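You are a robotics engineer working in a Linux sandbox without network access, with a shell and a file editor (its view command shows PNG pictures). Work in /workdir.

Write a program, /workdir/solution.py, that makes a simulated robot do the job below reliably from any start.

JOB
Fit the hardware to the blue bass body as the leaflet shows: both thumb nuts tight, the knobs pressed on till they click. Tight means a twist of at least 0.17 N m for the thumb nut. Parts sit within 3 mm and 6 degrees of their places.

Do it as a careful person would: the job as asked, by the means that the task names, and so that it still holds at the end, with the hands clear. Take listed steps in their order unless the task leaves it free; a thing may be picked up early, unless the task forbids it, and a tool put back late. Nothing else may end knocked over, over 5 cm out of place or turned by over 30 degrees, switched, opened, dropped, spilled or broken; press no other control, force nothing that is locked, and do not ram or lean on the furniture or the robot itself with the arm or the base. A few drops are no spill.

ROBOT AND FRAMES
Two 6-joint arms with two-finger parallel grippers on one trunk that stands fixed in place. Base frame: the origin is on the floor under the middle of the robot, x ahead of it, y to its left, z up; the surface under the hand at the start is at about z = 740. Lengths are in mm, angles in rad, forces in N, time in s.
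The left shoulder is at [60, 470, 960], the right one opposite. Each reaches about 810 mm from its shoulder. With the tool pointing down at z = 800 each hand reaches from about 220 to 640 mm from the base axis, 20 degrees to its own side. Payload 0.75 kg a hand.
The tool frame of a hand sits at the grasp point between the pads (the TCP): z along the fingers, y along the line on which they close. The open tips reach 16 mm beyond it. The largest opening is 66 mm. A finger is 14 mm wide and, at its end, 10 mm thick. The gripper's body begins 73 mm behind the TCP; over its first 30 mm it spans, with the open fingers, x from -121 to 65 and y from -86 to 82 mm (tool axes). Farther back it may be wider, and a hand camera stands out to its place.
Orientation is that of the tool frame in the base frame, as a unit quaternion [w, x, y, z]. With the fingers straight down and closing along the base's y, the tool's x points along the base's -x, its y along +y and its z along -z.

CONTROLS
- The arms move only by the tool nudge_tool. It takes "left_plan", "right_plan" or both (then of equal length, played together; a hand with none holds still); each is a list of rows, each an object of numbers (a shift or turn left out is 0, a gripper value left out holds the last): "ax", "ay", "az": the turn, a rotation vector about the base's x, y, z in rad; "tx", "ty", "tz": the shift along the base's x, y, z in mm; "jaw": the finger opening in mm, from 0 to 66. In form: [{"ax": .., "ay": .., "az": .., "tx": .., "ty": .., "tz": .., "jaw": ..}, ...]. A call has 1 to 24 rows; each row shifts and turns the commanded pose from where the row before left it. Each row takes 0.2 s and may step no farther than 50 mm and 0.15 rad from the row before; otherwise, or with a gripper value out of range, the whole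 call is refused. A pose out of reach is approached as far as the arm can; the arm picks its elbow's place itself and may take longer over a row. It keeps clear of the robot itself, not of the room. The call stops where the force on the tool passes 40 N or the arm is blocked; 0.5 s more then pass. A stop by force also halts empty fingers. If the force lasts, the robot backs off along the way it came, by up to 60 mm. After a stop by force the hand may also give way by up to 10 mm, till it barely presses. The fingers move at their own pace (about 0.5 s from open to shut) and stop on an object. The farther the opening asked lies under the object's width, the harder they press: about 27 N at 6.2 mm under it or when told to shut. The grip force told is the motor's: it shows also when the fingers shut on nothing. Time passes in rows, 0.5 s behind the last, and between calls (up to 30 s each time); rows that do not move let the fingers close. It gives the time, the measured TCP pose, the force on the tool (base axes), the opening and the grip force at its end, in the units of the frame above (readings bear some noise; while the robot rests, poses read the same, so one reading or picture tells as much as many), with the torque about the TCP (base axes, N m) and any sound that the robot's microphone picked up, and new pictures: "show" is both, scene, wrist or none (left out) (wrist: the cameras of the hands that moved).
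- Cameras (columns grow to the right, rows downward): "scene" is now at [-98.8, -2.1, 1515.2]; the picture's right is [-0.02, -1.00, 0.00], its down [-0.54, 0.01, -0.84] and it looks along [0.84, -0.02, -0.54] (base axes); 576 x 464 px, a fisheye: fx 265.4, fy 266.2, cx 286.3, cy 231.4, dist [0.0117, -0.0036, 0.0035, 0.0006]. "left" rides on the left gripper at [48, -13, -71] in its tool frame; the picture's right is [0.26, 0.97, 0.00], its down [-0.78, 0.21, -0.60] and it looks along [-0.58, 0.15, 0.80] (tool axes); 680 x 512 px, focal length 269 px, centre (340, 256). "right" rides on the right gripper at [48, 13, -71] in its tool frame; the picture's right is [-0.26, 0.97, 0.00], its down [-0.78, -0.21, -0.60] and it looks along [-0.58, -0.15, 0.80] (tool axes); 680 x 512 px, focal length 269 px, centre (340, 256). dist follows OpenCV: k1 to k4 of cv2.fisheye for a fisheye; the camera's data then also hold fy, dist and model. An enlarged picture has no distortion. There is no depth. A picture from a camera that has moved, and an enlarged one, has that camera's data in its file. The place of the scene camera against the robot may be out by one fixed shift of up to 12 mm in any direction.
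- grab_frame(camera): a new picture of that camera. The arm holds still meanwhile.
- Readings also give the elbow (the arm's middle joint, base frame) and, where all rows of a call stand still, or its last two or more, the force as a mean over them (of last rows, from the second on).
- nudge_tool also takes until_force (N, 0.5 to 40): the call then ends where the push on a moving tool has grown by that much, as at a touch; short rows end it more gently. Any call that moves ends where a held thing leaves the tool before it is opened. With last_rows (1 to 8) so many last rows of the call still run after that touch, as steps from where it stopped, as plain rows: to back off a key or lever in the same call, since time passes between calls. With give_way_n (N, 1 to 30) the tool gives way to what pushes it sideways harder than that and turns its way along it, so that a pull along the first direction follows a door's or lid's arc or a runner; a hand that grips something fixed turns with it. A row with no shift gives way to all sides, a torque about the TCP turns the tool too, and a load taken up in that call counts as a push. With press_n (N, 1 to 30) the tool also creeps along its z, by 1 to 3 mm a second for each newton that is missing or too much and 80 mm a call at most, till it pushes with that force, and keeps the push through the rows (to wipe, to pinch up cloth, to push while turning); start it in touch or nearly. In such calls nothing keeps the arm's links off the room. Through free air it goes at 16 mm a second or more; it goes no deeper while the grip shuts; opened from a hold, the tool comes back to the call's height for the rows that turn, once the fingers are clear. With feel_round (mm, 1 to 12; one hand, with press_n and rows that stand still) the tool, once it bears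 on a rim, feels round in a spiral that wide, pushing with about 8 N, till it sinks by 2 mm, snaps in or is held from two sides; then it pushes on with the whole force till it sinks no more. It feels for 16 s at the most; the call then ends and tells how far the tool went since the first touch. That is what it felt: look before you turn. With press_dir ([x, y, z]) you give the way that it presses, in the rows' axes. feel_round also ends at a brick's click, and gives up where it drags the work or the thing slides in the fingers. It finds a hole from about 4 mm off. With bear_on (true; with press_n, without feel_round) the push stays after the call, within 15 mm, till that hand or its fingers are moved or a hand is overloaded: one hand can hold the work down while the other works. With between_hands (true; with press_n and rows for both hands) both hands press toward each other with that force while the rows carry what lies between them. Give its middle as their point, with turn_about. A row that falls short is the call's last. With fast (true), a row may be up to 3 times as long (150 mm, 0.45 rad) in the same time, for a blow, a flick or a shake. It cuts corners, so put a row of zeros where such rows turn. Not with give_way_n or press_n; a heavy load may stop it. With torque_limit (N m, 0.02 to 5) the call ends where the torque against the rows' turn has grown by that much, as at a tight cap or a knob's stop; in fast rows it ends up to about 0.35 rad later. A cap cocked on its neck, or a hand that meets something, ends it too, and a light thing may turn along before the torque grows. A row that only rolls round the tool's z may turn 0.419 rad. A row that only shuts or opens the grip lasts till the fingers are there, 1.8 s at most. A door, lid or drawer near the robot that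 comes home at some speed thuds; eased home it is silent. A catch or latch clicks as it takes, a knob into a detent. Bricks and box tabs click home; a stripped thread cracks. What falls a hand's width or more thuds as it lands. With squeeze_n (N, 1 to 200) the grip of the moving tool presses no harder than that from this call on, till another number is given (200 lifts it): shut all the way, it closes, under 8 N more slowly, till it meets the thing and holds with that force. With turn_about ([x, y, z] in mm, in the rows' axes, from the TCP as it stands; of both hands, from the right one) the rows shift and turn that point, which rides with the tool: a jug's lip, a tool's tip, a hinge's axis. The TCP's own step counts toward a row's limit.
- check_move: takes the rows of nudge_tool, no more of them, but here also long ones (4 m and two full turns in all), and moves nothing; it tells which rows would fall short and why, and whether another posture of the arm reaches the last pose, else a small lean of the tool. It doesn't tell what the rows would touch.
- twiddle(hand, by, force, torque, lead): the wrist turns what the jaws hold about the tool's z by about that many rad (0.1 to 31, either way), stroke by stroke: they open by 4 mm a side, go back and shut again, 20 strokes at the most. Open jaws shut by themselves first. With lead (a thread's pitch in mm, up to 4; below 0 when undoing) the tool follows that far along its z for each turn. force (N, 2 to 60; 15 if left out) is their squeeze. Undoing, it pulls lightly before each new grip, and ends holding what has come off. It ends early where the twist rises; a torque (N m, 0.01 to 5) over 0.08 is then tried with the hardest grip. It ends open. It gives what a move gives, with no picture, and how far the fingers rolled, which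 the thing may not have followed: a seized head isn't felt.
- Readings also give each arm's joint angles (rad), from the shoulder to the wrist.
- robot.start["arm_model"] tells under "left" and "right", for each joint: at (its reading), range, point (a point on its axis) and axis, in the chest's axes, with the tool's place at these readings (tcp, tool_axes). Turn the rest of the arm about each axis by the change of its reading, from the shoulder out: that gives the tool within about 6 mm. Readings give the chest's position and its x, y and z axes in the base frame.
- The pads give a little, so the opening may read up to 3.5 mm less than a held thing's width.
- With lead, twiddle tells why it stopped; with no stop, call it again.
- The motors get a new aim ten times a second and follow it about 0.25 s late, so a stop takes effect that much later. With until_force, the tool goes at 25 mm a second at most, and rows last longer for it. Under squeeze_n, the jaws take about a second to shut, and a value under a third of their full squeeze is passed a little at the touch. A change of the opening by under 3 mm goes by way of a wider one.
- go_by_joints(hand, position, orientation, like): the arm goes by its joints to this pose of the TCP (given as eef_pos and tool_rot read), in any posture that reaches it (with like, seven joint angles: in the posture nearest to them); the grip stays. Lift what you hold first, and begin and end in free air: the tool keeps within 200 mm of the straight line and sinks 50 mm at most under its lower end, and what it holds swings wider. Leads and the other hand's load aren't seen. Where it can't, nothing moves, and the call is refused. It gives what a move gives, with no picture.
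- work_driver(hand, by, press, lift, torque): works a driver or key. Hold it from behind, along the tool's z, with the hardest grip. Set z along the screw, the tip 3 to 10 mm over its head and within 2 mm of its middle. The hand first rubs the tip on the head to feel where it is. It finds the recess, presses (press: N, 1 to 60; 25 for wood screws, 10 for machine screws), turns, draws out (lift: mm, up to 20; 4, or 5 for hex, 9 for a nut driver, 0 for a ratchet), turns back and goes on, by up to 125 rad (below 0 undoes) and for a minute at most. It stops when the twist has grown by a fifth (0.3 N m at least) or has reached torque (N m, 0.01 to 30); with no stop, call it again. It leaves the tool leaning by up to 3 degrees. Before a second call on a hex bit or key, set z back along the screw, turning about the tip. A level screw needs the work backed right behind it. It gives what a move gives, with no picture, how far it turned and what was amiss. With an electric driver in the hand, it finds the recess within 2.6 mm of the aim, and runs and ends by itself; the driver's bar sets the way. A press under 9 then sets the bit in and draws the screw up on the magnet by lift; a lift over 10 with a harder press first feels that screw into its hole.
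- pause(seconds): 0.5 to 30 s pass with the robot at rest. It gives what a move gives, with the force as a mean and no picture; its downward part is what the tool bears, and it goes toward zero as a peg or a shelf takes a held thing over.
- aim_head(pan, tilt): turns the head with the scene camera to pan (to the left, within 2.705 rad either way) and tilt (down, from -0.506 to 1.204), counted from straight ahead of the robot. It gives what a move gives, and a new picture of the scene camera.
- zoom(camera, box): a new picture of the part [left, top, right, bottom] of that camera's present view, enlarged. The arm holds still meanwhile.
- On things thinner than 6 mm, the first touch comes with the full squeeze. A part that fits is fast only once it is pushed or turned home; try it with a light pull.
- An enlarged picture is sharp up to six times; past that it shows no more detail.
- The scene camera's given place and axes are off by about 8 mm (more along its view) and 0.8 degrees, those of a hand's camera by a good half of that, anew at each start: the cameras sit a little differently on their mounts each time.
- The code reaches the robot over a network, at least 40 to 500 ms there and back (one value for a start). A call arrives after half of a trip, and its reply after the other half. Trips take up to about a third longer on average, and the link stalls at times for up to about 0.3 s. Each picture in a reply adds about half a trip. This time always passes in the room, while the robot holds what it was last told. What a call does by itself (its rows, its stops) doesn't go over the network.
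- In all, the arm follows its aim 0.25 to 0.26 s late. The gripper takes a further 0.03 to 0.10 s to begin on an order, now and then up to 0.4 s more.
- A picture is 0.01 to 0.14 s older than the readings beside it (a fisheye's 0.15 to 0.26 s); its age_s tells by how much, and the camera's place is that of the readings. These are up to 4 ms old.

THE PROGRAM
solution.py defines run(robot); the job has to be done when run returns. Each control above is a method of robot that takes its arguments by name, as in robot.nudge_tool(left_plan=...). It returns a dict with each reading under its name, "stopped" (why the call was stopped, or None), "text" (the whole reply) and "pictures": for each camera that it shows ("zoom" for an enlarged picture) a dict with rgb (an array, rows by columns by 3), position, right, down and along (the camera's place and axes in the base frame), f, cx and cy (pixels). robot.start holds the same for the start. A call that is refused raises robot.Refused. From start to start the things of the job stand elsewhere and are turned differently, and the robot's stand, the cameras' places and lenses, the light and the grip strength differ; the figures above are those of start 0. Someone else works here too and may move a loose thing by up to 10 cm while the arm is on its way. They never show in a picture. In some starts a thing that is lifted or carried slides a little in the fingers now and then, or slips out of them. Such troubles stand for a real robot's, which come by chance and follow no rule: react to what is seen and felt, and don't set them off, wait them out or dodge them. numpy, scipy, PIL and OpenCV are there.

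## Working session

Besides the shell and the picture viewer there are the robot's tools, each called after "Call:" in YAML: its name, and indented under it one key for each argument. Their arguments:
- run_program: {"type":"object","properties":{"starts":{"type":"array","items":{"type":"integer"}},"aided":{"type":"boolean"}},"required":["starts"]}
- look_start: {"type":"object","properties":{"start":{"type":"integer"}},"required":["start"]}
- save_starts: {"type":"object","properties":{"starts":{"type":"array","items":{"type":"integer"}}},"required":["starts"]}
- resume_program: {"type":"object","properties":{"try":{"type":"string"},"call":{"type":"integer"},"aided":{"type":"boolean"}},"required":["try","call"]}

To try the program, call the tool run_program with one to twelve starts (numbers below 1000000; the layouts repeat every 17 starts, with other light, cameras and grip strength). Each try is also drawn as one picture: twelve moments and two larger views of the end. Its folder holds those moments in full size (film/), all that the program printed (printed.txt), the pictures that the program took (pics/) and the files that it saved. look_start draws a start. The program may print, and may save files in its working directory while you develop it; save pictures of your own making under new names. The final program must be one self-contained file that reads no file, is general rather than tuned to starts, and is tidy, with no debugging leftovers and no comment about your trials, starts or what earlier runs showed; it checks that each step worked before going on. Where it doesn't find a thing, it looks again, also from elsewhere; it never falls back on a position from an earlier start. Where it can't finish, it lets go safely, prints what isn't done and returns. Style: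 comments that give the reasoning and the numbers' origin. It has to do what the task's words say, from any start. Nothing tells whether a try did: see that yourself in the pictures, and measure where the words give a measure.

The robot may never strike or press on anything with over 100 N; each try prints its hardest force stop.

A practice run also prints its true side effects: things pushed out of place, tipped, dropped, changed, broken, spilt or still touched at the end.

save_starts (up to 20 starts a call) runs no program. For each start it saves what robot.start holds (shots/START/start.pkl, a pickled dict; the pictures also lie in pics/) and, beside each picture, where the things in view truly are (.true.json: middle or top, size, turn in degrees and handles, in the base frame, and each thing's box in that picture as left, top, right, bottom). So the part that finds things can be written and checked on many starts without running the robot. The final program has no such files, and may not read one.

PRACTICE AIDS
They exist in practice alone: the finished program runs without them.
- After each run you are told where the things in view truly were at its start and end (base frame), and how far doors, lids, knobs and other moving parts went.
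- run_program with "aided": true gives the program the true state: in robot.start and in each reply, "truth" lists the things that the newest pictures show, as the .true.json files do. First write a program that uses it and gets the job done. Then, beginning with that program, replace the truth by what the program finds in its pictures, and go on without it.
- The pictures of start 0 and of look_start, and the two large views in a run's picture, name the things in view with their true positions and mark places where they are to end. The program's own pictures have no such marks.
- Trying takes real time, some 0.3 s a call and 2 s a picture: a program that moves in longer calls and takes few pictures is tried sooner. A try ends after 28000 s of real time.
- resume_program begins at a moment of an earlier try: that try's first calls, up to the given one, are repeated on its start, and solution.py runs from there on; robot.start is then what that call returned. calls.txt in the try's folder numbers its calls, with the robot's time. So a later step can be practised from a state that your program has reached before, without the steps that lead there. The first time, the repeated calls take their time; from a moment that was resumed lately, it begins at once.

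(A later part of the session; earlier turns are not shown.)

```bash
cd /workdir; ls; wc -l src/* dev/*.py; cat src/10_geometry.py src/40_arm.py
```

```text
build.py
dev
mont.py
pics
runs
shots
solution.py
src
start0
truth_all.json
    98 src/10_geometry.py
   290 src/20_edges.py
   174 src/30_things.py
   190 src/40_arm.py
    65 src/50_calibration.py
   210 src/55_bench.py
   131 src/60_rig.py
   207 src/70_plan.py
   241 src/80_job.py
   103 src/82_search.py
   118 src/85_fetch.py
   130 src/87_fit.py
    25 src/88_tighten.py
   110 src/90_run.py
    84 dev/ba_body.py
   100 dev/ba_finger.py
    18 dev/collect.py
    82 dev/devwrap.py
    40 dev/errfit.py
    52 dev/explore.py
    33 dev/kin0.py
    87 dev/lib.py
    48 dev/pfit.py
    33 dev/smoke.py
  2055 dev/sol.py
     5 dev/t0.py
    11 dev/t1.py
    11 dev/t10.py
    16 dev/t11.py
     9 dev/t12.py
     6 dev/t13.py
    10 dev/t14.py
    23 dev/t15.py
    21 dev/t16.py
    10 dev/t17.py
    25 dev/t18.py
     6 dev/t2.py
     9 dev/t20.py
    22 dev/t21.py
    12 dev/t22.py
    31 dev/t23.py
    47 dev/t24.py
    11 dev/t25.py
    10 dev/t26.py
    34 dev/t27.py
    13 dev/t28.py
    14 dev/t29.py
    15 dev/t3.py
    22 dev/t30.py
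    29 dev/t31.py
    11 dev/t32.py
    13 dev/t33.py
    15 dev/t34.py
    10 dev/t35.py
    18 dev/t36.py
     6 dev/t37.py
    17 dev/t38.py
    11 dev/t39.py
    26 dev/t4.py
    10 dev/t40.py
     7 dev/t41.py
     9 dev/t42.py
     6 dev/t43.py
    27 dev/t44.py
     8 dev/t45.py
    16 dev/t5.py
    29 dev/t6.py
    22 dev/t7.py
    14 dev/t8.py
     9 dev/t9.py
    32 dev/t_cal.py
    27 dev/util.py
    45 dev/x1.py
    30 dev/x10.py
    13 dev/x11.py
    24 dev/x12.py
    15 dev/x2.py
    32 dev/x3.py
    46 dev/x4.py
    17 dev/x5.py
    29 dev/x6.py
    22 dev/x7.py
    18 dev/x8.py
     3 dev/x9.py
    71 dev/xlib.py
  5854 total
import contextlib
import functools
import itertools

import cv2
import numpy as np
from scipy import ndimage


# ---------------------------------------------------------------------------
# Rigid motions. A pose is a 4x4 matrix, a twist is (shift, rotation vector).
# ---------------------------------------------------------------------------

def rotation(vector):
    return cv2.Rodrigues(np.asarray(vector, float))[0]


def rotation_vector(matrix):
    return cv2.Rodrigues(np.ascontiguousarray(matrix, float))[0].ravel()


def pose(position=(0, 0, 0), axes=np.eye(3)):
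    T = np.eye(4)
    T[:3, :3] = axes
    T[:3, 3] = position
    return T


def flat_pose(x=0.0, y=0.0, z=0.0, yaw=0.0):
    return pose((x, y, z), rotation((0, 0, yaw)))


def from_twist(twist):
    return pose(twist[:3], rotation(twist[3:]))


def to_twist(T):
    return np.r_[T[:3, 3], rotation_vector(T[:3, :3])]


def inverse(T):
    return pose(-T[:3, :3].T @ T[:3, 3], T[:3, :3].T)


def apply(T, points):
    return np.asarray(points, float) @ T[:3, :3].T + T[:3, 3]


def raised(T, height):
    return flat_pose(z=height) @ T


def adjoint(T):
    """Takes a small twist from the frame of T to the frame that T is given in."""
    R = T[:3, :3]
    return np.block([[R, np.cross(T[:3, 3], R.T).T], [np.zeros((3, 3)), R]])


def yaw_of(T):
    return np.arctan2(T[1, 0], T[0, 0])


def turn_about(point, vector):
    return pose(point, rotation(vector)) @ pose(-np.asarray(point))


def tilt_of(T):
    """Angle in degrees between the z axis of T and the vertical."""
    return np.degrees(np.arccos(np.clip(T[2, 2], -1, 1)))


def wrap(angle, period=2 * np.pi):
    return (angle + period / 2) % period - period / 2


def unit(v):
    return v / (np.linalg.norm(v, axis=-1, keepdims=True) + 1e-12)


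def spread(mm, degrees):
    """Covariance of a twist from standard deviations of its shift and its turn."""
    return np.diag(np.r_[np.broadcast_to(mm, 3), np.radians(np.broadcast_to(degrees, 3))] ** 2.0)


def quaternion_axes(quaternion):
    w, *v = unit(np.asarray(quaternion, float))
    return rotation(unit(np.array(v)) * 2 * np.arctan2(np.linalg.norm(v), w))


def tool_axes(yaw, tilt=0.0):
    """Fingers down, the hand's camera behind them as seen along `yaw`; a positive tilt
    swings the fingertips ahead about the closing line, which stays level."""
    return rotation((0, 0, yaw)) @ rotation((0, -tilt, 0)) @ np.diag([-1.0, 1, -1])


def corners(xs, ys, zs):
    return np.array([(x, y, z) for x in xs for y in ys for z in zs], float)


# ---------------------------------------------------------------------------
# One arm: kinematics, calibration and motion
# ---------------------------------------------------------------------------

JOINTS = [0, 1, 3, 4, 5, 6]  # the readings list seven joints, of which the third is fixed
TCP = np.zeros(3)


class Arm:
    """Joint angles are always those of the readings. The arm truly stands at these plus
    `offsets`, and its camera sits at `mount` in the tool's frame; both are calibrated."""

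    SCATTER = np.array([0.6, 2.0, 1.2, 0.6, 0.6, 0.6]) / 1000

    def __init__(self, side, start):
        self.side = side
        model = start["arm_model"][side]
        chest = np.array(start["chest position"], float)
        self.rest = np.array(model["at"])[JOINTS]
        self.limits = np.array(model["range"])[JOINTS]
        self.pivots = np.array(model["point"])[JOINTS] + chest
        self.axes = unit(np.array(model["axis"])[JOINTS])
        u, _, vt = np.linalg.svd(np.array(model["tool_axes"]).T)
        self.rest_tool = pose(np.array(model["tcp"]) + chest, u @ vt)
        self.shoulder = self.pivots[1]
        self.length = np.linalg.norm(self.pivots[[2, 4]] - self.pivots[[1, 2]], axis=1).sum()
        self.wrist_in_tool = apply(inverse(self.rest_tool), self.pivots[4])
        self.offsets = np.zeros(6)
        self.read(start)
        self.given_mount = inverse(self.chain(self.q)[0]) @ picture_pose(start["pictures"][side])
        self.mount = self.given_mount
        self.rebase()

    def chain(self, q):
        """The tool's pose by the model, and each joint's axis and a point on it."""
        R, t = np.eye(3), np.zeros(3)
        axes, pivots = np.empty((6, 3)), np.empty((6, 3))
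        for j in range(6):
            axes[j], pivots[j] = R @ self.axes[j], R @ self.pivots[j] + t
            R = R @ rotation(self.axes[j] * (q[j] - self.rest[j]))
            t = pivots[j] - R @ self.pivots[j]
        return pose(t, R) @ self.rest_tool, axes, pivots

    def jacobian(self, q):
        T, axes, pivots = self.chain(q)
        return T, np.vstack([np.cross(axes, T[:3, 3] - pivots).T, axes.T])

    def tool(self, q=None):
        """Where the tool truly is."""
        return self.chain((self.q if q is None else q) + self.offsets)[0]

    def converge(self, T, q):
        """Joint angles of the plain model for the pose T, or None (Newton's method)."""
        for _ in range(40):
            now, J = self.jacobian(q)
            error = np.r_[T[:3, 3] - now[:3, 3], rotation_vector(T[:3, :3] @ now[:3, :3].T)]
            if abs(error[:3]).max() < 0.005 and abs(error[3:]).max() < 3e-5:
                return q
            step = np.linalg.lstsq(J, error, rcond=None)[0]
            q = q + step * min(1, 0.5 / abs(step).max())
            q[2] = max(q[2], 0.3)  # the elbow stays up
        return None

    def wrist(self, T):
        """From the shoulder to the wrist, with the tool at T."""
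        return apply(T, self.wrist_in_tool) - self.shoulder

    def may_reach(self, T):
        return np.linalg.norm(self.wrist(T)) < 0.99 * self.length

    def joints_for(self, T, near=None, easy=True):
        """Joint angles that truly bring the tool to T, or None if it is out of (easy) reach."""
        wrist = self.wrist(T)
        if np.linalg.norm(wrist) > (0.985 if easy else 0.997) * self.length:
            return None
        if near is None:
            rest = self.pivots[4] - self.shoulder
            swing = wrap(np.arctan2(wrist[1], wrist[0]) - np.arctan2(rest[1], rest[0]))
            near = np.array([self.rest[0] + swing * self.axes[0, 2], 0.4, 1.4, 0, 1.2, self.rest[5]])
            now, axes, _ = self.chain(near)
            across = T[:3, 1] - axes[5] * (T[:3, 1] @ axes[5])
            near[5] += np.arctan2(np.cross(now[:3, 1], across) @ axes[5], now[:3, 1] @ across)
        q = self.converge(T, near + self.offsets)
        if q is None:
            return None
        q = wrap(q - self.offsets)
        # Clear of the joints' ends, and of the straight wrist, where two joints line up. The
        # shoulder's end is what limits the reach at the bench, so less is given away there.
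        margin = np.array([0.25, 0.06, 0.25, 0.25, 0.17, 0.25]) * (1 if easy else 0.25)
        inside = (q > self.limits[:, 0] + margin).all() and (q < self.limits[:, 1] - margin).all()
        return q if inside and q[4] > 0.15 + margin[4] and abs(q[3]) < 1.6 - margin[3] else None

    def read(self, reply):
        """Takes in a reply. The joint readings are rounded to 0.001 rad (0.5 mm at the
        tool), so they are sharpened with the tool's position, which comes to 0.1 mm."""
        q = np.array(reply[self.side + "_joint angles"])[JOINTS]
        T, J = self.jacobian(q)
        axes = quaternion_axes(reply[self.side + "_tool_rot"])
        error = np.r_[reply[self.side + "_eef_pos"] - T[:3, 3], rotation_vector(axes @ T[:3, :3].T)]
        weight = np.repeat([1 / 0.05, 1 / 0.0007], 3)
        rows = np.vstack([J * weight[:, None], np.eye(6) / 0.0004])
        self.q = q + np.linalg.lstsq(rows, np.r_[error * weight, np.zeros(6)], rcond=None)[0]
        self.width = reply[self.side + "_gripper_width"]
        self.grip = reply[self.side + "_grasp_force"]

    def joints_at(self, picture):
        """The joint angles at which a picture was taken, from its camera's stated pose."""
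        q = self.converge(picture_pose(picture) @ inverse(self.given_mount), self.q)
        return self.q if q is None else q

    def friction(self, q):
        """How far each joint trails its command (rad); measured in free air. The shoulder's
        share grows with the load on it, so with the tool's distance."""
        reach = np.linalg.norm(self.chain(q)[2][4, :2] - self.shoulder[:2])
        return np.array([2.5, 3 + 0.0245 * reach, 5.5, 2.8, 2.5, 2.5]) / 1000

    def sag(self, q):
        """The twist by which the command must lead the tool to make up for the weight of the
        arm and the hand; fitted to moves in free air."""
        T, _, pivots = self.chain(q)
        reach, height = (pivots[4] - self.shoulder) * (1, 1, 0), pivots[4, 2] - self.shoulder[2]
        shift = (0.0096 - 5e-5 * height) * reach + (0, 0, 0.046 * np.linalg.norm(reach))
        lever = T[:3, :3] @ (0.0084, 0, 0.009) + 5.3e-5 * reach
        return np.r_[shift, np.cross(lever, (0, 0, 1))]

    def rebase(self):
        """At the start and after a stop, the robot's command is the one that holds the arm still."""
        self.bias = np.zeros(6)
        self.command = self.chain(self.q + self.lag(self.q))[0]

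    def lag(self, q):
        """How far the command must lie ahead of each joint for it to feel no pull."""
        return np.linalg.solve(self.jacobian(q)[1], self.sag(q) + self.bias)

    def learn_lag(self, before):
        """Updates `bias`, the part of the lag that the sag leaves unexplained. A joint that
        has just moved rests at the rim of its friction; one that hasn't, anywhere within."""
        lag = self.lag(self.q)
        commanded = self.converge(self.command, self.q + lag)
        if commanded is not None:
            lead, friction, moved = commanded - self.q, self.friction(self.q), self.q - before
            inside = np.clip(lag, lead - friction, lead + friction)
            lag = np.where(abs(moved) > 0.002, lead - np.sign(moved) * friction, inside)
            self.bias = self.jacobian(self.q)[1] @ lag - self.sag(self.q)

    def command_for(self, q, before, heavy):
        """The commanded pose that makes the joints go from `before` to q. A heavy hand has its
        shoulder on the point of giving way, so it follows whatever sinks under it."""
        way = np.clip((q - before) / 0.001, -1, 1)
        way[1] = 1 if heavy else way[1]
        return self.chain(q + self.lag(q) + way * self.friction(q))[0]

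    def leverage(self, point):
        """How a point of the tool shifts, and the tool turns, with each joint."""
        now, axes, pivots = self.chain(self.q + self.offsets)
        return np.vstack([np.cross(axes, apply(now, point) - pivots).T, axes.T])

    def swung(self, rise, point=TCP):
        """Joint angles at which the shoulder alone has raised a point of the tool by so much."""
        return self.q + np.eye(6)[1] * rise / self.leverage(point)[2, 1]

    def correction(self, T, point, scale):
        """Joint angles that bring a point of the tool nearer to where it is at T. A joint
        that is set going stops a little at random, so only those are used that gain more
        than they scatter: for the last fraction of a millimetre, those of the wrist."""
        J, error = scale @ self.leverage(point), scale @ self.error(T, point)
        best = (np.inf, None)
        for choice in range(64):
            used = choice >> np.arange(6) & 1
            step = np.linalg.solve((J * used).T @ (J * used) + 0.01 * np.eye(6), (J * used).T @ error)
            cost = np.sum((error - J @ step) ** 2) + np.sum((J * used * self.SCATTER) ** 2)
            best = min(best, (cost, choice, step))
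        return self.q + best[2]

    def error(self, T, point):
        """What a point of the tool, and its turn, still lack of the pose T (base axes)."""
        now = self.tool()
        return np.r_[apply(T, point) - apply(now, point), rotation_vector(T[:3, :3] @ now[:3, :3].T)]

    def rows_to(self, commands, stretch=1):
        """The rows of nudge_tool that lead through these commanded poses."""
        rows = []
        for T in commands:
            change = np.r_[T[:3, 3] - self.command[:3, 3], rotation_vector(T[:3, :3] @ self.command[:3, :3].T)]
            count = int(max(np.linalg.norm(change[:3]) / 48, np.linalg.norm(change[3:]) / 0.145) / stretch) + 1
            rows += [dict(zip(("tx", "ty", "tz", "ax", "ay", "az"), map(float, change / count))) for _ in range(count)]
            self.command = T
        return rows
```

```bash
cd /workdir; cat src/60_rig.py src/50_calibration.py
```

```text
# ---------------------------------------------------------------------------
# The robot: moving, gripping and looking
# ---------------------------------------------------------------------------

OPEN = 66.0
FULL = 200  # the value of squeeze_n that lifts the limit


def tolerance(across, upright, tilt, turn):
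    """The matrix that scales a pose's error to 1 at these limits (mm and degrees)."""
    return np.diag(1 / np.r_[across, across, upright, np.radians([tilt, tilt, turn])])


class Trouble(Exception):
    """A step went wrong in a way that a new attempt may mend."""


class Rig:
    def __init__(self, robot):
        self.robot = robot
        self.lenses = robot.start["pictures"]
        self.left, self.right = self.arms = [Arm(side, robot.start) for side in ("left", "right")]
        self.clicks = 0

    def call(self, control, **arguments):
        try:
            reply = getattr(self.robot, control)(**arguments)
        except self.robot.Refused as refusal:
            raise Trouble(f"a call was refused: {refusal}") from refusal
        if "left_eef_pos" in reply:
            for arm in self.arms:
                arm.read(reply)
        self.clicks += "click" in reply["text"]
        return reply

    def play(self, arm, rows, **options):
        """Runs rows, 24 at a time. A stop makes the measured pose the commanded one; it means
        a collision or a lost part."""
        for k in range(0, len(rows), 24):
            reply = self.call("nudge_tool", **{arm.side + "_plan": rows[k:k + 24]}, **options)
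            if reply["stopped"] or "out of reach" in reply["text"]:
                arm.rebase()
                raise Trouble(reply["stopped"] or "a pose is out of reach")
        return reply

    def follow(self, arm, path, jaw=None, free=True, pace=0.11, heavy=False, **options):
        """Moves through a list of joint angles, `pace` rad a row. Only a move in free air
        tells the arm's lag."""
        commands, before = [], arm.q
        for q in path:
            count = int(abs(q - before).max() / pace) + 1
            commands += [arm.command_for(before + (q - before) * (k + 1) / count, before, heavy) for k in range(count)]
            last, before = before, q
        rows = arm.rows_to(commands, 3 if options.get("fast") else 1)
        if jaw is not None:
            rows[0]["jaw"] = float(jaw)
        reply = self.play(arm, rows, **options)
        if free:
            arm.learn_lag(last)
        return reply

    def line(self, arm, T, step=8.0, **options):
        """Moves the tool straight to T, `step` mm a row."""
        start, path = arm.tool(), [arm.q]
        change = to_twist(inverse(start) @ T)
        count = int(np.linalg.norm(change[:3]) / step) + 1
        for k in range(count):
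            path.append(arm.joints_for(start @ from_twist(change * (k + 1) / count), path[-1], easy=False))
            if path[-1] is None:
                raise Trouble("a straight move is out of reach")
        return self.follow(arm, path[1:], **options)

    def approach(self, arm, T, scale, point=TCP, **options):
        """Moves straight to T, and corrects until a point of the tool, and its turn, lie within
        the tolerance. A lag that grows past what friction explains means something in the way."""
        bias = arm.bias
        self.line(arm, T, **options)
        for _ in range(10):
            if np.linalg.norm((arm.bias - bias)[:3]) > 9:
                arm.bias = bias
                self.relax(arm)
                break
            if abs(scale @ arm.error(T, point)).max() < 1:
                break
            self.follow(arm, [arm.correction(T, point, scale)])
        if abs(scale @ arm.error(T, point)).max() > 2.5:
            raise Trouble("something is in the hand's way")

    def relax(self, arm):
        """Takes the push out of the arm, so that it doesn't spring when the fingers open."""
        self.follow(arm, [arm.q], free=False)

    def lift(self, arm, height):
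        """Raises the hand, by the shoulder alone if it can't go straight up."""
        top = raised(arm.tool(), height)
        try:
            self.line(arm, top, 6)
        except Trouble:
            self.follow(arm, [arm.swung(top[2, 3] - arm.tool()[2, 3])], pace=0.02)

    def set_jaw(self, arm, width, **options):
        return self.play(arm, [{"jaw": float(width)}, {}], **options)

    def look(self, arm, points=None, margin=8, mask=True):
        """A view from the hand's camera, enlarged round the points if there are any."""
        if points is None:
            picture = self.call("grab_frame", camera=arm.side)["pictures"][arm.side]
        else:
            whole = View(self.lenses[arm.side], arm.tool() @ arm.mount)
            pixels, depth = whole.project(points)
            full = np.array(whole.open.shape[::-1], float)
            low, high = np.clip(pixels.min(0), 0, full), np.clip(pixels.max(0), 0, full)
            # At over 5 pixels a mm, knurls and chamfers would spoil the match with the plain shapes.
            scale = whole.f / depth.mean()
            size = full * np.clip(((high - low + 2 * margin * scale) / full).max(), np.clip(scale / 5.2, 1 / 6, 0.95), 0.95)
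            corner = np.clip((low + high - size) / 2, 0, full - size)
            box = [int(v) for v in np.r_[corner, corner + size]]
            picture = self.call("zoom", camera=arm.side, box=box)["pictures"]["zoom"]
        q = arm.joints_at(picture)
        view = View(picture, arm.tool(q) @ arm.mount)
        view.arm, view.q = arm, q
        if mask:
            self.hide_fingers(arm, view)
        return view

    @staticmethod
    def hide_fingers(arm, view):
        for piece in finger_pieces(arm.width):
            view.hide(apply(view.camera @ inverse(arm.mount), piece), 2 + 0.003 * view.f)

# ---------------------------------------------------------------------------
# Self-calibration
# ---------------------------------------------------------------------------

class Calibration:
    """Estimates, from all fits of the body's pockets and of the fingertips so far, the
    body's pose and for each arm its joint offsets and the seat of its camera."""

    # The tool is read 2 to 6 degrees off, and a camera sits about 4 mm and 0.4 degrees off.
    ARM_SPREAD = np.r_[np.radians([1.5, 1.0, 1.0, 2.5, 2.5, 2.5]), [4.5] * 3, np.radians([0.5] * 3)]
    BODY_SPREAD = np.r_[15, 15, 4, 1e-4, 1e-4, np.radians(3)]  # it lies flat on the bench
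    # What the model leaves unexplained in one picture of the body, or of the fingers.
    BODY_SLACK = spread(0.2, 0.08)
    FINGER_SLACK = spread(0.12, 0.15)

    def __init__(self, arms, body):
        self.arms = list(arms)
        self.body = self.first_body = body
        self.sigma = np.r_[self.BODY_SPREAD, self.ARM_SPREAD, self.ARM_SPREAD]
        self.state = np.zeros(len(self.sigma))
        self.cov = np.diag(self.sigma ** 2)
        self.sightings = []

    def expect(self, arm, q):
        """The body's pose in the camera's frame at the joint angles q (the tool's pose if q
        is None), and how that twists with the state."""
        H = np.zeros((6, len(self.state)))
        k = 6 + 12 * self.arms.index(arm)
        if q is None:
            seen = inverse(arm.mount)
        else:
            tool, axes, pivots = arm.chain(q + arm.offsets)
            seen = inverse(tool @ arm.mount) @ self.body
            H[:, :6] = np.eye(6)
            H[:, k:k + 6] = -adjoint(inverse(self.body)) @ np.vstack([np.cross(pivots, axes).T, axes.T])
        H[:, k + 6:k + 12] = -adjoint(inverse(seen))
        return seen, H

    def uncertainty(self, arm, q):
        H = self.expect(arm, q)[1]
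        return H @ self.cov @ H.T + 9 * (self.FINGER_SLACK if q is None else self.BODY_SLACK)

    def add(self, arm, q, camera, fit):
        soften = np.linalg.inv(np.eye(6) + fit.information @ (self.FINGER_SLACK if q is None else self.BODY_SLACK))
        self.sightings.append((arm, q, inverse(camera) @ fit.T, soften @ fit.information, soften @ fit.pull))
        for _ in range(3):
            self.improve()

    def improve(self):
        """One Gauss-Newton step; sightings that disagree with the rest count less."""
        normal, pull = np.diag(self.sigma ** -2), -self.state / self.sigma ** 2
        for n, (arm, q, seen, information, own_pull) in enumerate(self.sightings):
            expected, H = self.expect(arm, q)
            error = to_twist(inverse(seen) @ expected)
            weight = 1.0 if n == len(self.sightings) - 1 else 1 / (1 + error @ information @ error / 30)
            normal += weight * H.T @ information @ H
            pull += weight * H.T @ (own_pull - information @ error)
        self.cov = np.linalg.inv(normal)
        self.state += self.cov @ pull
        self.body = self.first_body @ from_twist(self.state[:6])
        for arm, values in zip(self.arms, self.state[6:].reshape(2, 12)):
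            arm.offsets = values[:6].copy()
            arm.mount = arm.given_mount @ from_twist(values[6:])
```

```bash
cd /workdir; cat src/30_things.py src/80_job.py
```

```text
# ---------------------------------------------------------------------------
# What the hand, the body and the parts look like (mm, measured in enlarged pictures)
# ---------------------------------------------------------------------------

TIP = 16.0  # the fingertips reach this far beyond the TCP


def finger_edges(width):
    """The three straight edges that outline each fingertip in the hand's own camera."""
    lines = [((-0.6, 0.0, TIP), (7.4, 0.04, TIP), (0, 1, -1)),
             ((8.34, 2.7, TIP - 1), (11.44, 9.16, TIP - 16), (0, -1, 0)),
             ((-1.98, 0.08, TIP - 1), (-17.78, 4.53, TIP - 45), (0, 1, 0))]
    rows = np.vstack([segment(a, b, inward, DARKER, step) for (a, b, inward), step in zip(lines, (0.7, 1.0, 2.5))])
    rows[:, 1] += width / 2
    return Shape(marks=[rows, rows * np.r_[np.tile((1, -1, 1), 3), 1, 1, 1]])


def finger_pieces(width):
    """Convex pieces that cover the fingers as the hand's camera sees them."""
    tip = [(-1.6, -0.2, TIP), (8.4, -0.2, TIP), (8.2, 2, TIP), (-1.6, 2, TIP)]
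    blade = tip + [(13.5, 2.4, -10), (13.5, 13, -10), (-11, 13, -10), (-29, 7.4, -60), (-29, 34, -60), (13, 7.4, -60)]
    knuckle = [(13, 3, -10), (13.5, 13, -10), (23, 6, -45), (23, 31, -44), (23, 8, -58), (22, 40, -53),
               (-29, 8, -58), (-29, 34, -58)]
    return [(np.array(piece, float) + (0, width / 2, 0)) * (1, side, 1) for piece in (blade, knuckle) for side in (1, -1)]


def lattice(xs, ys, zs, step=11.0):
    """Points that cover the faces of a box."""
    points = corners(*[np.linspace(a, b, int(np.ceil((b - a) / step)) + 1) for a, b in (xs, ys, zs)])
    return points[((points == points.min(0)) | (points == points.max(0))).any(1)]


# The hand in the tool's frame: the fingers' rail, the two cameras, the arm of the big one, the wrist.
HAND = np.vstack([lattice((-33, 33), (-86, 86), (-102, -73)), lattice((38, 66), (-27, 27), (-92, -62)),
                  lattice((-121, -58), (-28, 28), (-145, -90)), lattice((-70, -20), (-14, 14), (-130, -98)),
                  lattice((-32, 28), (-30, 30), (-200, -98), 20)])
PAD = np.array([3.5, 0, TIP])  # the middle of the fingertips, which are 10 mm wide there


def finger_points(width):
    """Points over both fingers, which widen from the tip to the knuckle."""
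    tip, knuckle = corners((-1.5, 3.5, 8.5), (0, 5, 10), [TIP]), corners((-29, -4, 22), (7, 20, 34), [-60])
    finger = np.vstack([tip + (knuckle - tip) * share for share in (0, 0.07, 0.15, 0.25, 0.4, 0.6, 0.8, 1)])
    return np.vstack([(finger + (0, width / 2, 0)) * (1, side, 1) for side in (1, -1)])


# The body's frame: the origin is on its face, amid the pocket of the rear pickup; x points
# across the strings to the controls, y toward the neck. The pockets are those of the two
# pickups, the controls and the battery: x, y, size in x, size in y, depth.
POCKETS = [(0, 0, 90.5, 39.6, 12.3), (0, 90, 90.5, 39.6, 12.3),
           (100, 8, 25.55, 95.4, 19.2), (100, -69.6, 27.85, 50.85, 19.2)]
NECK_POCKET = (0, 192, 64, 80, 16)
BODY_HEIGHT = 42.0
BODY_OUTLINE = np.array([
    (0, -140), (50, -140), (100, -131), (135, -105), (155, -70), (162, -30), (158, 5), (140, 50), (118, 92),
    (111, 122), (118, 165), (127, 208), (122, 240), (108, 252), (94, 240), (82, 206), (65, 194), (48, 202),
    (36, 214), (30, 230), (-32, 237), (-55, 234), (-73, 244), (-83, 268), (-86, 305), (-94, 327), (-106, 332),
    (-120, 320), (-131, 280), (-131, 222), (-114, 165), (-107, 130), (-114, 92), (-140, 42), (-156, 5),
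    (-160, -25), (-152, -65), (-128, -103), (-90, -127), (-50, -137)]) @ np.eye(2, 3)
PEGS = [(-55, -76), (55, -76), (-82, 27), (-82, 63)]  # studs and pins, up to 12.4 high


def pocket_edges(pocket):
    x, y, a, b, _ = pocket
    return rectangle(x, y, 0, a, b, WARMER, 2.5)


def pocket_corners(pocket, margin=0.0):
    x, y, a, b, _ = pocket
    return (x, y, 0) + np.array([(-1, -1, 0), (1, -1, 0), (1, 1, 0), (-1, 1, 0)]) * (a / 2 + margin, b / 2 + margin, 0)


# The ways a part can lie: upright, on either side, on either end, on its top.
LIES = [pose(axes=rotation(np.radians(turn)))
        for turn in ((0, 0, 0), (90, 0, 0), (-90, 0, 0), (0, 90, 0), (0, -90, 0), (180, 0, 0))]


def lie_of(T):
    return int(np.argmax([(T @ inverse(lie))[2, 2] for lie in LIES]))


class Kind:
    """A sort of part. Its frame has the origin in its underside and x along its length.

    box: from x, to x, from y, to y, height. turns: how many turns about z leave it as it
    looks (0 for a round part). colour: brass, dark or light. The fingers close along the
    axis `across` round the point `hold`, whose z is the height of their tips. It meets
    the rim or the pins of its seat `entry` above it, and the hand takes it `depth` further."""

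    def __init__(self, name, shape, box, turns, colour, across, hold, entry, depth):
        self.name, self.shape, self.turns, self.colour = name, shape, turns, colour
        self.low, self.high = np.array([box[0], box[2], 0.0]), np.array([box[1], box[3], box[4]], float)
        self.middle, self.size = (self.low + self.high) / 2, self.high - self.low
        self.points = lattice(*zip(self.low, self.high))
        self.across, self.hold, self.width = across, np.array(hold, float), self.size[across]
        self.entry, self.depth = entry, depth

    def resting(self, turn):
        """The part turned so, with its middle over the origin and its lowest point at z = 0."""
        x, y, _ = apply(turn, self.middle)
        return flat_pose(-x, -y, -apply(turn, self.points)[:, 2].min()) @ turn

    def doubt(self, T, across, upright, tilt, turn):
        """Covariance of a part's pose T, from its standard deviations in the level and the vertical."""
        up = T[2, :3] ** 2
        return spread(across + (upright - across) * up, (tilt + (turn - tilt) * up) * (1, 1, 1 if self.turns else 0.01))


BRIDGE = Kind("bridge", Shape(  # its marks are the two holes and the ribs round the saddles' wells
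    [block((-68.25, 68.25), (-32.1, 23.9), (0, 4.5), 0.5), block((-39.4, 39.4), (-32.1, -28.3), (3, 14.6), 0.7)],
    [circle(x, 0, 4.5, 3.75, count=28) for x in (-55, 55)]
    + [segment((-38, y, 8.7), (38, y, 8.7), (0, 1, 0), step=3) for y in (-15.15, -12.85, 11.15, 13.45)]
    + [segment((x + s, -11, 8.7), (x + s, 9, 8.7), (1, 0, 0), step=3) for x in range(-38, 39, 19) for s in (-1.25, 1.25)]),
    (-68.25, 68.25, -32.1, 23.9, 14.6), 1, "light", 1, (0, -4.1, 1.4), 10.7, 10.7)
NUT = Kind("thumb nut", Shape([turned([(11.8, 4.4), (11.8, 14), (11.05, 15)])],
                              [circle(0, 0, 15, 3.3, DARKER, 20), circle(0, 0, 15, 11.05, count=48)], 2.5),
           (-12, 12, -12, 12, 15), 0, "brass", 1, (0, 0, 7.0), 6.2, 1.5)
SADDLE = Kind("saddle", Shape([block((-11, 11), (-7.5, 7.5), (0, 15), 1)],
                              [segment((-9, y, 15), (9, y, 15), (0, -y, 0), DARKER, 1) for y in (-1, 1)], 1.0),
              (-11, 11, -7.5, 7.5, 15), 2, "brass", 0, (0, 0, 7.5), 4.5, 4.5)
PICKUP = Kind("pickup", Shape([block((-44.5, 44.5), (-19, 19), (0, 25), 3)],
                              [circle(x, y, 25, 3.67, LIGHTER, 12) for x in (-28.5, -9.5, 9.5, 28.5) for y in (-8, 8)], 2.0),
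              (-44.5, 44.5, -19, 19, 25), 2, "dark", 1, (0, 0, 14.0), 12.3, 12.3)
REST = Kind("thumb rest", Shape([block((-30, 30), (-8, 8), (0, 15), 0.4)], [circle(x, 0, 15, 3, DARKER) for x in (-18, 18)]),
            (-30, 30, -8, 8, 15), 2, "light", 1, (0, 0, 4.0), 12.4, 12.4)
BATTERY = Kind("battery", Shape(  # its marks are the white end and the strokes of the lettering "9V"
    [block((-24, 21), (-13, 13), (0, 17), 1.2)],
    [segment((a, -y, 17), (b, y, 17), (inward, 0, 0), LIGHTER, 1)
     for a, b, y, inward in ((7.45, 7.45, 11, 1), (-3.95, -6.0, 7, 1), (0, 1.85, 7, -1), (-10.3, -10.3, 4, -1))]),
    (-24, 24, -13, 13, 17), 1, "light", 1, (-1.5, 0, 10.0), 19.2, 7.5)
PLATE = Kind("control plate", Shape(
    [np.vstack([turned([(19.8, 13.5), (19.8, 16)], x) for x in (-35, 95)])]
    + [turned([(3, 18.5), (3, 30.2), (2.2, 31)], x, count=16) for x in (-35, 0, 35)]),
    (-55, 115, -19.8, 19.8, 31), 1, "light", 1, (17, 0, 9.5), 13.5, 7.5)
KNOB = Kind("knob", Shape([turned([(9.85, 0), (9.85, 15), (8.45, 17.3), (5.5, 18.5), (0, 19)])], step=0.8),
            (-9.85, 9.85, -9.85, 9.85, 19), 0, "dark", 1, (0, 0, 4.5), 12.0, 12.0)


class Seat:
    """Where a part belongs, in the frame of the part it sits on (`base`) or of the body.
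    `part` is the pose, in the body's frame, at which the part was found once it was fitted;
    `filled` tells that a part was let go there, `fast` that it was tightened or clicked on."""

    def __init__(self, kind, x, y, z, degrees=0.0, base=None):
        self.kind, self.base, self.part = kind, base, None
        self.filled = self.fast = False
        self.place, self.turn = flat_pose(x, y, z, np.radians(degrees)), np.eye(4)

    def pose(self):
        return (np.eye(4) if self.base is None else self.base.part) @ self.place @ self.turn

    def release(self):
        """Where the hand lets go of the part."""
        return raised(self.pose(), self.kind.entry - self.kind.depth)

    def holds(self, T):
        """Whether a part at T is on the seat: within the task's 3 mm and 6 degrees, less what
        the pictures may err by. A nut that isn't tight yet may stand higher on its stud."""
        error = inverse(self.pose()) @ T
        shift = apply(error, self.kind.middle) - self.kind.middle
        if self.kind is NUT and not self.fast:
            shift[2] -= np.clip(shift[2], 0, NUT.entry)
        turn = np.degrees(wrap(yaw_of(error), 2 * np.pi / self.kind.turns)) if self.kind.turns else 0
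        return np.linalg.norm(shift) < 2.3 and np.hypot(tilt_of(error), turn) < 5


def leaflet():
    """The seats in the order of the leaflet's steps 2 to 9."""
    bridge, plate = Seat(BRIDGE, 0, -76, 0), Seat(PLATE, 100, 8, -13.5, -90)
    return [bridge, Seat(NUT, -55, -76, 4.5), Seat(NUT, 55, -76, 4.5),
            *[Seat(SADDLE, x, -0.85, 4.5, 90, bridge) for x in (-28.5, -9.5, 9.5, 28.5)],
            Seat(PICKUP, 0, 0, -12.3), Seat(PICKUP, 0, 90, -12.3), Seat(REST, -82, 45, 0, 90),
            Seat(BATTERY, 100, -69.6, -19.2, -90), plate, *[Seat(KNOB, x, 0, 19, 0, plate) for x in (-35, 0, 35)]]


# ---------------------------------------------------------------------------
# Getting to know the bench, and finding the parts on it
# ---------------------------------------------------------------------------

class Part:
    """A part that lies about at T or, once it has an arm and a grip, lies at T in that hand."""

    def __init__(self, kind, T):
        self.kind, self.T = kind, T
        self.arm = self.grip = None

    def points(self):
        return apply(self.T, self.kind.points)

    def middle(self):
        return apply(self.T, self.kind.middle)


class Workshop:
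    """What is known of the bench, the body and the parts, and the ways to look at them."""

    # Poses for the survey: x, distance from the middle line, heading toward the arm's own
    # side, tilt. They keep the hand between the shoulders, where no wall can stand, and well
    # above all that stands on the bench. The last is where the arm waits.
    SURVEY = [(300, 110, 0, -10), (440, 130, -20, 5), (530, 260, -30, 5), (530, 420, 0, 0),
              (430, 440, 90, -10), (400, 440, -90, -15), (310, 400, 0, -10)]
    SURVEY_HEIGHT = 280.0

    def __init__(self, robot):
        self.rig = Rig(robot)
        self.seats, self.loose, self.held = leaflet(), [], None
        self.body = self.bench = self.planner = None
        self.whim = 0.0

    def waiting_pose(self, arm, station=-1):
        x, y, heading, tilt = self.SURVEY[station]
        side = np.sign(arm.shoulder[1])
        return pose((x, side * y, BENCH + self.SURVEY_HEIGHT), tool_axes(side * np.radians(heading), np.radians(tilt)))

    def park(self, arm):
        if self.planner is None:
            self.rig.follow(arm, [arm.joints_for(self.waiting_pose(arm))], OPEN)
        elif np.linalg.norm(arm.tool()[:3, 3] - self.waiting_pose(arm)[:3, 3]) > 40:
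            self.travel(arm, self.waiting_pose(arm))

    def survey(self, shift=(0, 0)):
        """Looks over the whole bench with both hands and maps it anew."""
        views = []
        for arm in self.rig.arms:
            self.park(arm)
        for arm in self.rig.arms:
            for station in range(len(self.SURVEY)):
                q = arm.joints_for(flat_pose(*shift) @ self.waiting_pose(arm, station), easy=False)
                if q is not None:
                    self.rig.follow(arm, [q], OPEN)
                    views.append(self.rig.look(arm))
        if self.body is None:
            self.calibrate(views)
            for view in views:
                view.camera = view.arm.tool(view.q) @ view.arm.mount
                self.rig.hide_fingers(view.arm, view)
        self.bench = Bench(views, self.body, [part.points() for part in self.loose])
        self.update()
        drawmap(self.bench)  #dev

    def calibrate(self, views):
        body, agreement = find_body([view for view in views if view.arm is self.rig.right], BENCH + BODY_HEIGHT)
        note("body", tw(body), agreement)  #dev
        if agreement < 0.3:
            raise Trouble("the body is not in sight")
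        calibration, pockets = Calibration(self.rig.arms, body), Shape(marks=[pocket_edges(p) for p in POCKETS])
        for arm in self.rig.arms[::-1]:
            stations, seen, jaws = self.stations(arm, calibration.body, pockets), 0, [30, OPEN]
            while stations and (seen < 6 or jaws and seen < 12):
                # The nearest view comes first, then always the one that tells most.
                telling = [(seen > 0) * np.linalg.slogdet(calibration.uncertainty(arm, q))[1] - 6 * np.log(distance)
                           for q, distance in stations]
                q, distance = stations.pop(int(np.argmax(telling)))
                self.rig.follow(arm, [q], OPEN)
                cov = calibration.uncertainty(arm, arm.q)
                view = self.rig.look(arm, apply(calibration.body, pockets.points), 15 + 2 * np.sqrt(cov.diagonal().max()))
                fit = Fit([view], pockets, calibration.body, cov)
                note("body", len(stations), distance, fit.support, fit.count, tw(inverse(calibration.body) @ fit.T)); draw(fit, [view], "body")  #dev
                if fit.support > 0.75 and fit.count > 100:
                    calibration.add(arm, view.q, view.camera, fit)
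                    seen += 1
                if jaws and self.sight_fingers(arm, jaws[0], calibration):
                    jaws.pop(0)
            self.park(arm)
            note("offsets", np.degrees(arm.offsets), tw(inverse(arm.given_mount) @ arm.mount), calibration.body[:3, 3])  #dev
            if seen < 4 or len(jaws) > 1:
                raise Trouble("the cameras can't be calibrated")
        self.body = calibration.body

    def sight_fingers(self, arm, jaw, calibration):
        """The fingertips tell where the camera sits, if they stand out from what is behind them."""
        if jaw != OPEN:
            self.rig.set_jaw(arm, jaw)
        fingers = finger_edges(arm.width)
        view = self.rig.look(arm, apply(arm.tool(), fingers.points), 8, mask=False)
        view.camera = arm.mount
        fit = Fit([view], fingers, np.eye(4), calibration.uncertainty(arm, None))
        note("finger", fit.support, tw(fit.T)); draw(fit, [view], "finger")  #dev
        if fit.support > 0.9:
            calibration.add(arm, None, view.camera, fit)
        return fit.support > 0.9

    def stations(self, arm, body, pockets):
        """Postures over the near side of the bench that have most of the pockets in sight."""
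        view, found = View(self.rig.lenses[arm.side], arm.mount), []
        self.rig.hide_fingers(arm, view)
        points = apply(body, pockets.points[::4])
        bearing = np.arctan2(*(points.mean(0) - arm.shoulder)[1::-1])
        for swing, reach, height in corners((-0.3, 0, 0.3), (330, 440, 540), (130, 220)):
            position = np.r_[arm.shoulder[:2] + reach * np.array([np.cos(bearing + swing), np.sin(bearing + swing)]), body[2, 3] + height]
            for turn, tilt, _ in np.radians(corners((0, 45, -45, 90, -90, 140, -140), (-20, 5, 30, 45), [0])):
                T = pose(position, tool_axes(bearing + turn, tilt))
                if T[0, 3] < points[:, 0].mean() + 40 and abs(T[1, 3]) < 450 and view.shows(apply(inverse(T), points)).mean() > 0.75:
                    q = arm.joints_for(T)
                    if q is not None:
                        found.append((q, np.linalg.norm(apply(T, arm.mount[:3, 3]) - points.mean(0))))
        return found

    def fitted(self):
        return [seat for seat in self.seats if seat.part is not None]

    def update(self, without=None):
        """Renews the planner's obstacles, leaving out the part that is to be taken."""
        parts = [(part.kind, part.T) for part in self.loose if part is not without]
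        parts += [(seat.kind, self.body @ seat.part) for seat in self.fitted()]
        self.planner = Planner(self.bench, self.body, Obstacles(self.bench, self.body, parts), self.whim)

    def travel(self, arm, T):
        """Takes the hand to T, open unless it holds a part, while the other arm waits aside."""
        for other in self.rig.arms:
            if other is not arm and not np.allclose(T, self.waiting_pose(arm)):
                self.park(other)
        holding = self.held is not None and self.held.arm is arm
        points = [HAND, finger_points(arm.width if holding else OPEN)] + ([apply(self.held.T, self.held.kind.points)] if holding else [])
        self.rig.follow(arm, self.planner.route(arm, T, np.vstack(points)), None if holding else OPEN)

    def nearer_arm(self, point):
        """The right arm does the fitting, so it is preferred by 100 mm."""
        return min(self.rig.arms, key=lambda arm: np.linalg.norm(point[:2] - arm.shoulder[:2]) - 100 * (arm is self.rig.right))

    def lacking(self):
        """The kinds of which more are still to be fitted than are known to lie about."""
        wanted, known = [seat.kind for seat in self.seats if seat.part is None], [part.kind for part in self.loose]
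        return [kind for kind in dict.fromkeys(wanted) if wanted.count(kind) > known.count(kind)]

    def take_stock(self):
        """Has a close look at the spots that may be parts, the fair matches first."""
        waiting = sorted(self.bench.spots, key=lambda spot: spot.middle[1])
        for limit in (1.0, 1.8):
            for spot in list(waiting):
                if any(spot.unlike(kind) < limit for kind in self.lacking()):
                    waiting.remove(spot)
                    with contextlib.suppress(Trouble):  # what is missed here is searched for when its turn comes
                        self.inspect(spot, [kind for kind in self.lacking() if spot.unlike(kind) < 3])

    def inspect(self, spot, kinds):
        """Notes the part on a spot, if it is of one of these kinds and stands upright."""
        arm, length = self.nearer_arm(spot.middle), max(kind.size[0] for kind in kinds)
        T = next(self.planner.viewpoints(arm, spot.middle, 150 + 0.5 * length), None)
        if T is None:
            return
        self.travel(arm, T)
        view = self.rig.look(arm, spot.middle + turned([(length / 2, 0), (length / 2, 20)]), 12)
        fits = []
        for kind in kinds:
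            # The footprint of a small part tells little about its turn.
            turns = {SADDLE: range(0, 180, 30), BATTERY: (0, 25, -25, 180, 205, 155)}.get(kind, (0, 180)[:1 + (kind.turns == 1)])
            for turn in np.radians(turns):
                guess = flat_pose(*spot.middle, spot.yaw + turn) @ kind.resting(np.eye(4))
                fits.append((Fit([view], kind.shape, guess, kind.doubt(guess, 6, 1.5, 0.5, 10 if len(turns) > 2 else 5)), kind))
        fit, kind = max(fits, key=lambda pair: pair[0].support)
        note("inspect", kind.name, arm.side, "%.1f" % spot.unlike(kind), {k.name: round(max(float(f.support) for f, j in fits if j is k), 2) for k in kinds}, fit.count, tw(fit.T)); draw(fit, [view], "inspect_" + kind.name)  #dev
        if fit.support > 0.6:
            self.adopt(Part(kind, flat_pose(*fit.T[:2, 3], spot.middle[2], yaw_of(fit.T))))

    def adopt(self, part):
        self.bench.take(part.points())
        self.loose.append(part)
        self.update()

    @staticmethod
    def convincing(fit):
        return fit.support > 0.5 and fit.count > 20

    def held_pieces(self, arm):
        return [apply(arm.tool() @ self.held.T, piece) for piece in self.held.kind.shape.pieces] if self.held else []

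    def landmarks(self):
        """The body as it looks by now: its empty pockets and the parts fitted so far."""
        taken = [seat.pose()[:2, 3] for seat in self.seats if seat.filled]
        marks = [pocket_edges(pocket) for pocket in POCKETS if not any(np.allclose(xy, pocket[:2], atol=5) for xy in taken)]
        pieces, screens = [], []
        for seat in self.seats:
            if seat.part is not None and seat.kind in (PICKUP, REST):
                marks.append(moved(seat.part, seat.kind.shape.marks))
            if seat.filled:
                T = seat.pose() if seat.part is None else seat.part
                (pieces if seat.part is not None and seat.kind in (REST, PLATE) else screens).extend(
                    apply(T, piece) for piece in seat.kind.shape.pieces)
        return Shape(pieces, marks, 2.5, screens)

    def sight_body(self, arm):
        """Finds the body anew from where the hand is. That follows any shift of it, and takes
        up what the calibration has left of the arm's errors in this posture."""
        view, landmarks = self.rig.look(arm), self.landmarks()
        for piece in self.held_pieces(arm) + [part.points() for part in self.loose]:
            view.hide(piece, 4)
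        if len(landmarks.edges(view, self.body)) < 40:
            return self.body
        for cov in (spread((1.5, 1.5, 0.8), (0.25, 0.25, 0.5)), spread((8, 8, 0.8), (0.25, 0.25, 3))):
            fit = Fit([view], landmarks, self.body, cov)
            note("landmarks", fit.support, fit.count, tw(inverse(self.body) @ fit.T), "sd", deg6(np.sqrt(np.diag(fit.cov)))); draw(fit, [view], "landmarks")  #dev
            if fit.support > 0.6:
                self.body = flat_pose(*fit.T[:2, 3], self.body[2, 3], yaw_of(fit.T))
                return fit.T
        raise Trouble("the body is not where it was")

    def seat_view(self, arm, body, seat):
        """An enlarged view of a seat, in the body's frame, with the parts round it masked."""
        T = body @ seat.pose()
        view = self.rig.look(arm, apply(T, seat.kind.points), 10)
        others = [apply(body @ other.part, piece)
                  for other in self.fitted() if other is not seat for piece in other.kind.shape.pieces]
        for piece in [piece for piece in others if piece[:, 2].max() > apply(T, seat.kind.middle)[2]] + self.held_pieces(arm):
            view.hide(piece, 2)
        view.camera = inverse(body) @ view.camera
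        return view

    @staticmethod
    def fit_seated(views, kind, guess, *doubt):
        shape = Shape(kind.shape.pieces, [kind.shape.marks], kind.shape.step, floor=-guess[2, 3] - 4)
        fit = Fit(views, shape, guess, kind.doubt(guess, *doubt))
        note("seated", kind.name, fit.support, fit.count, tw(inverse(guess) @ fit.T), "sd", deg6(np.sqrt(np.diag(fit.cov)))); draw(fit, views, "seat_" + kind.name)  #dev
        return fit
```

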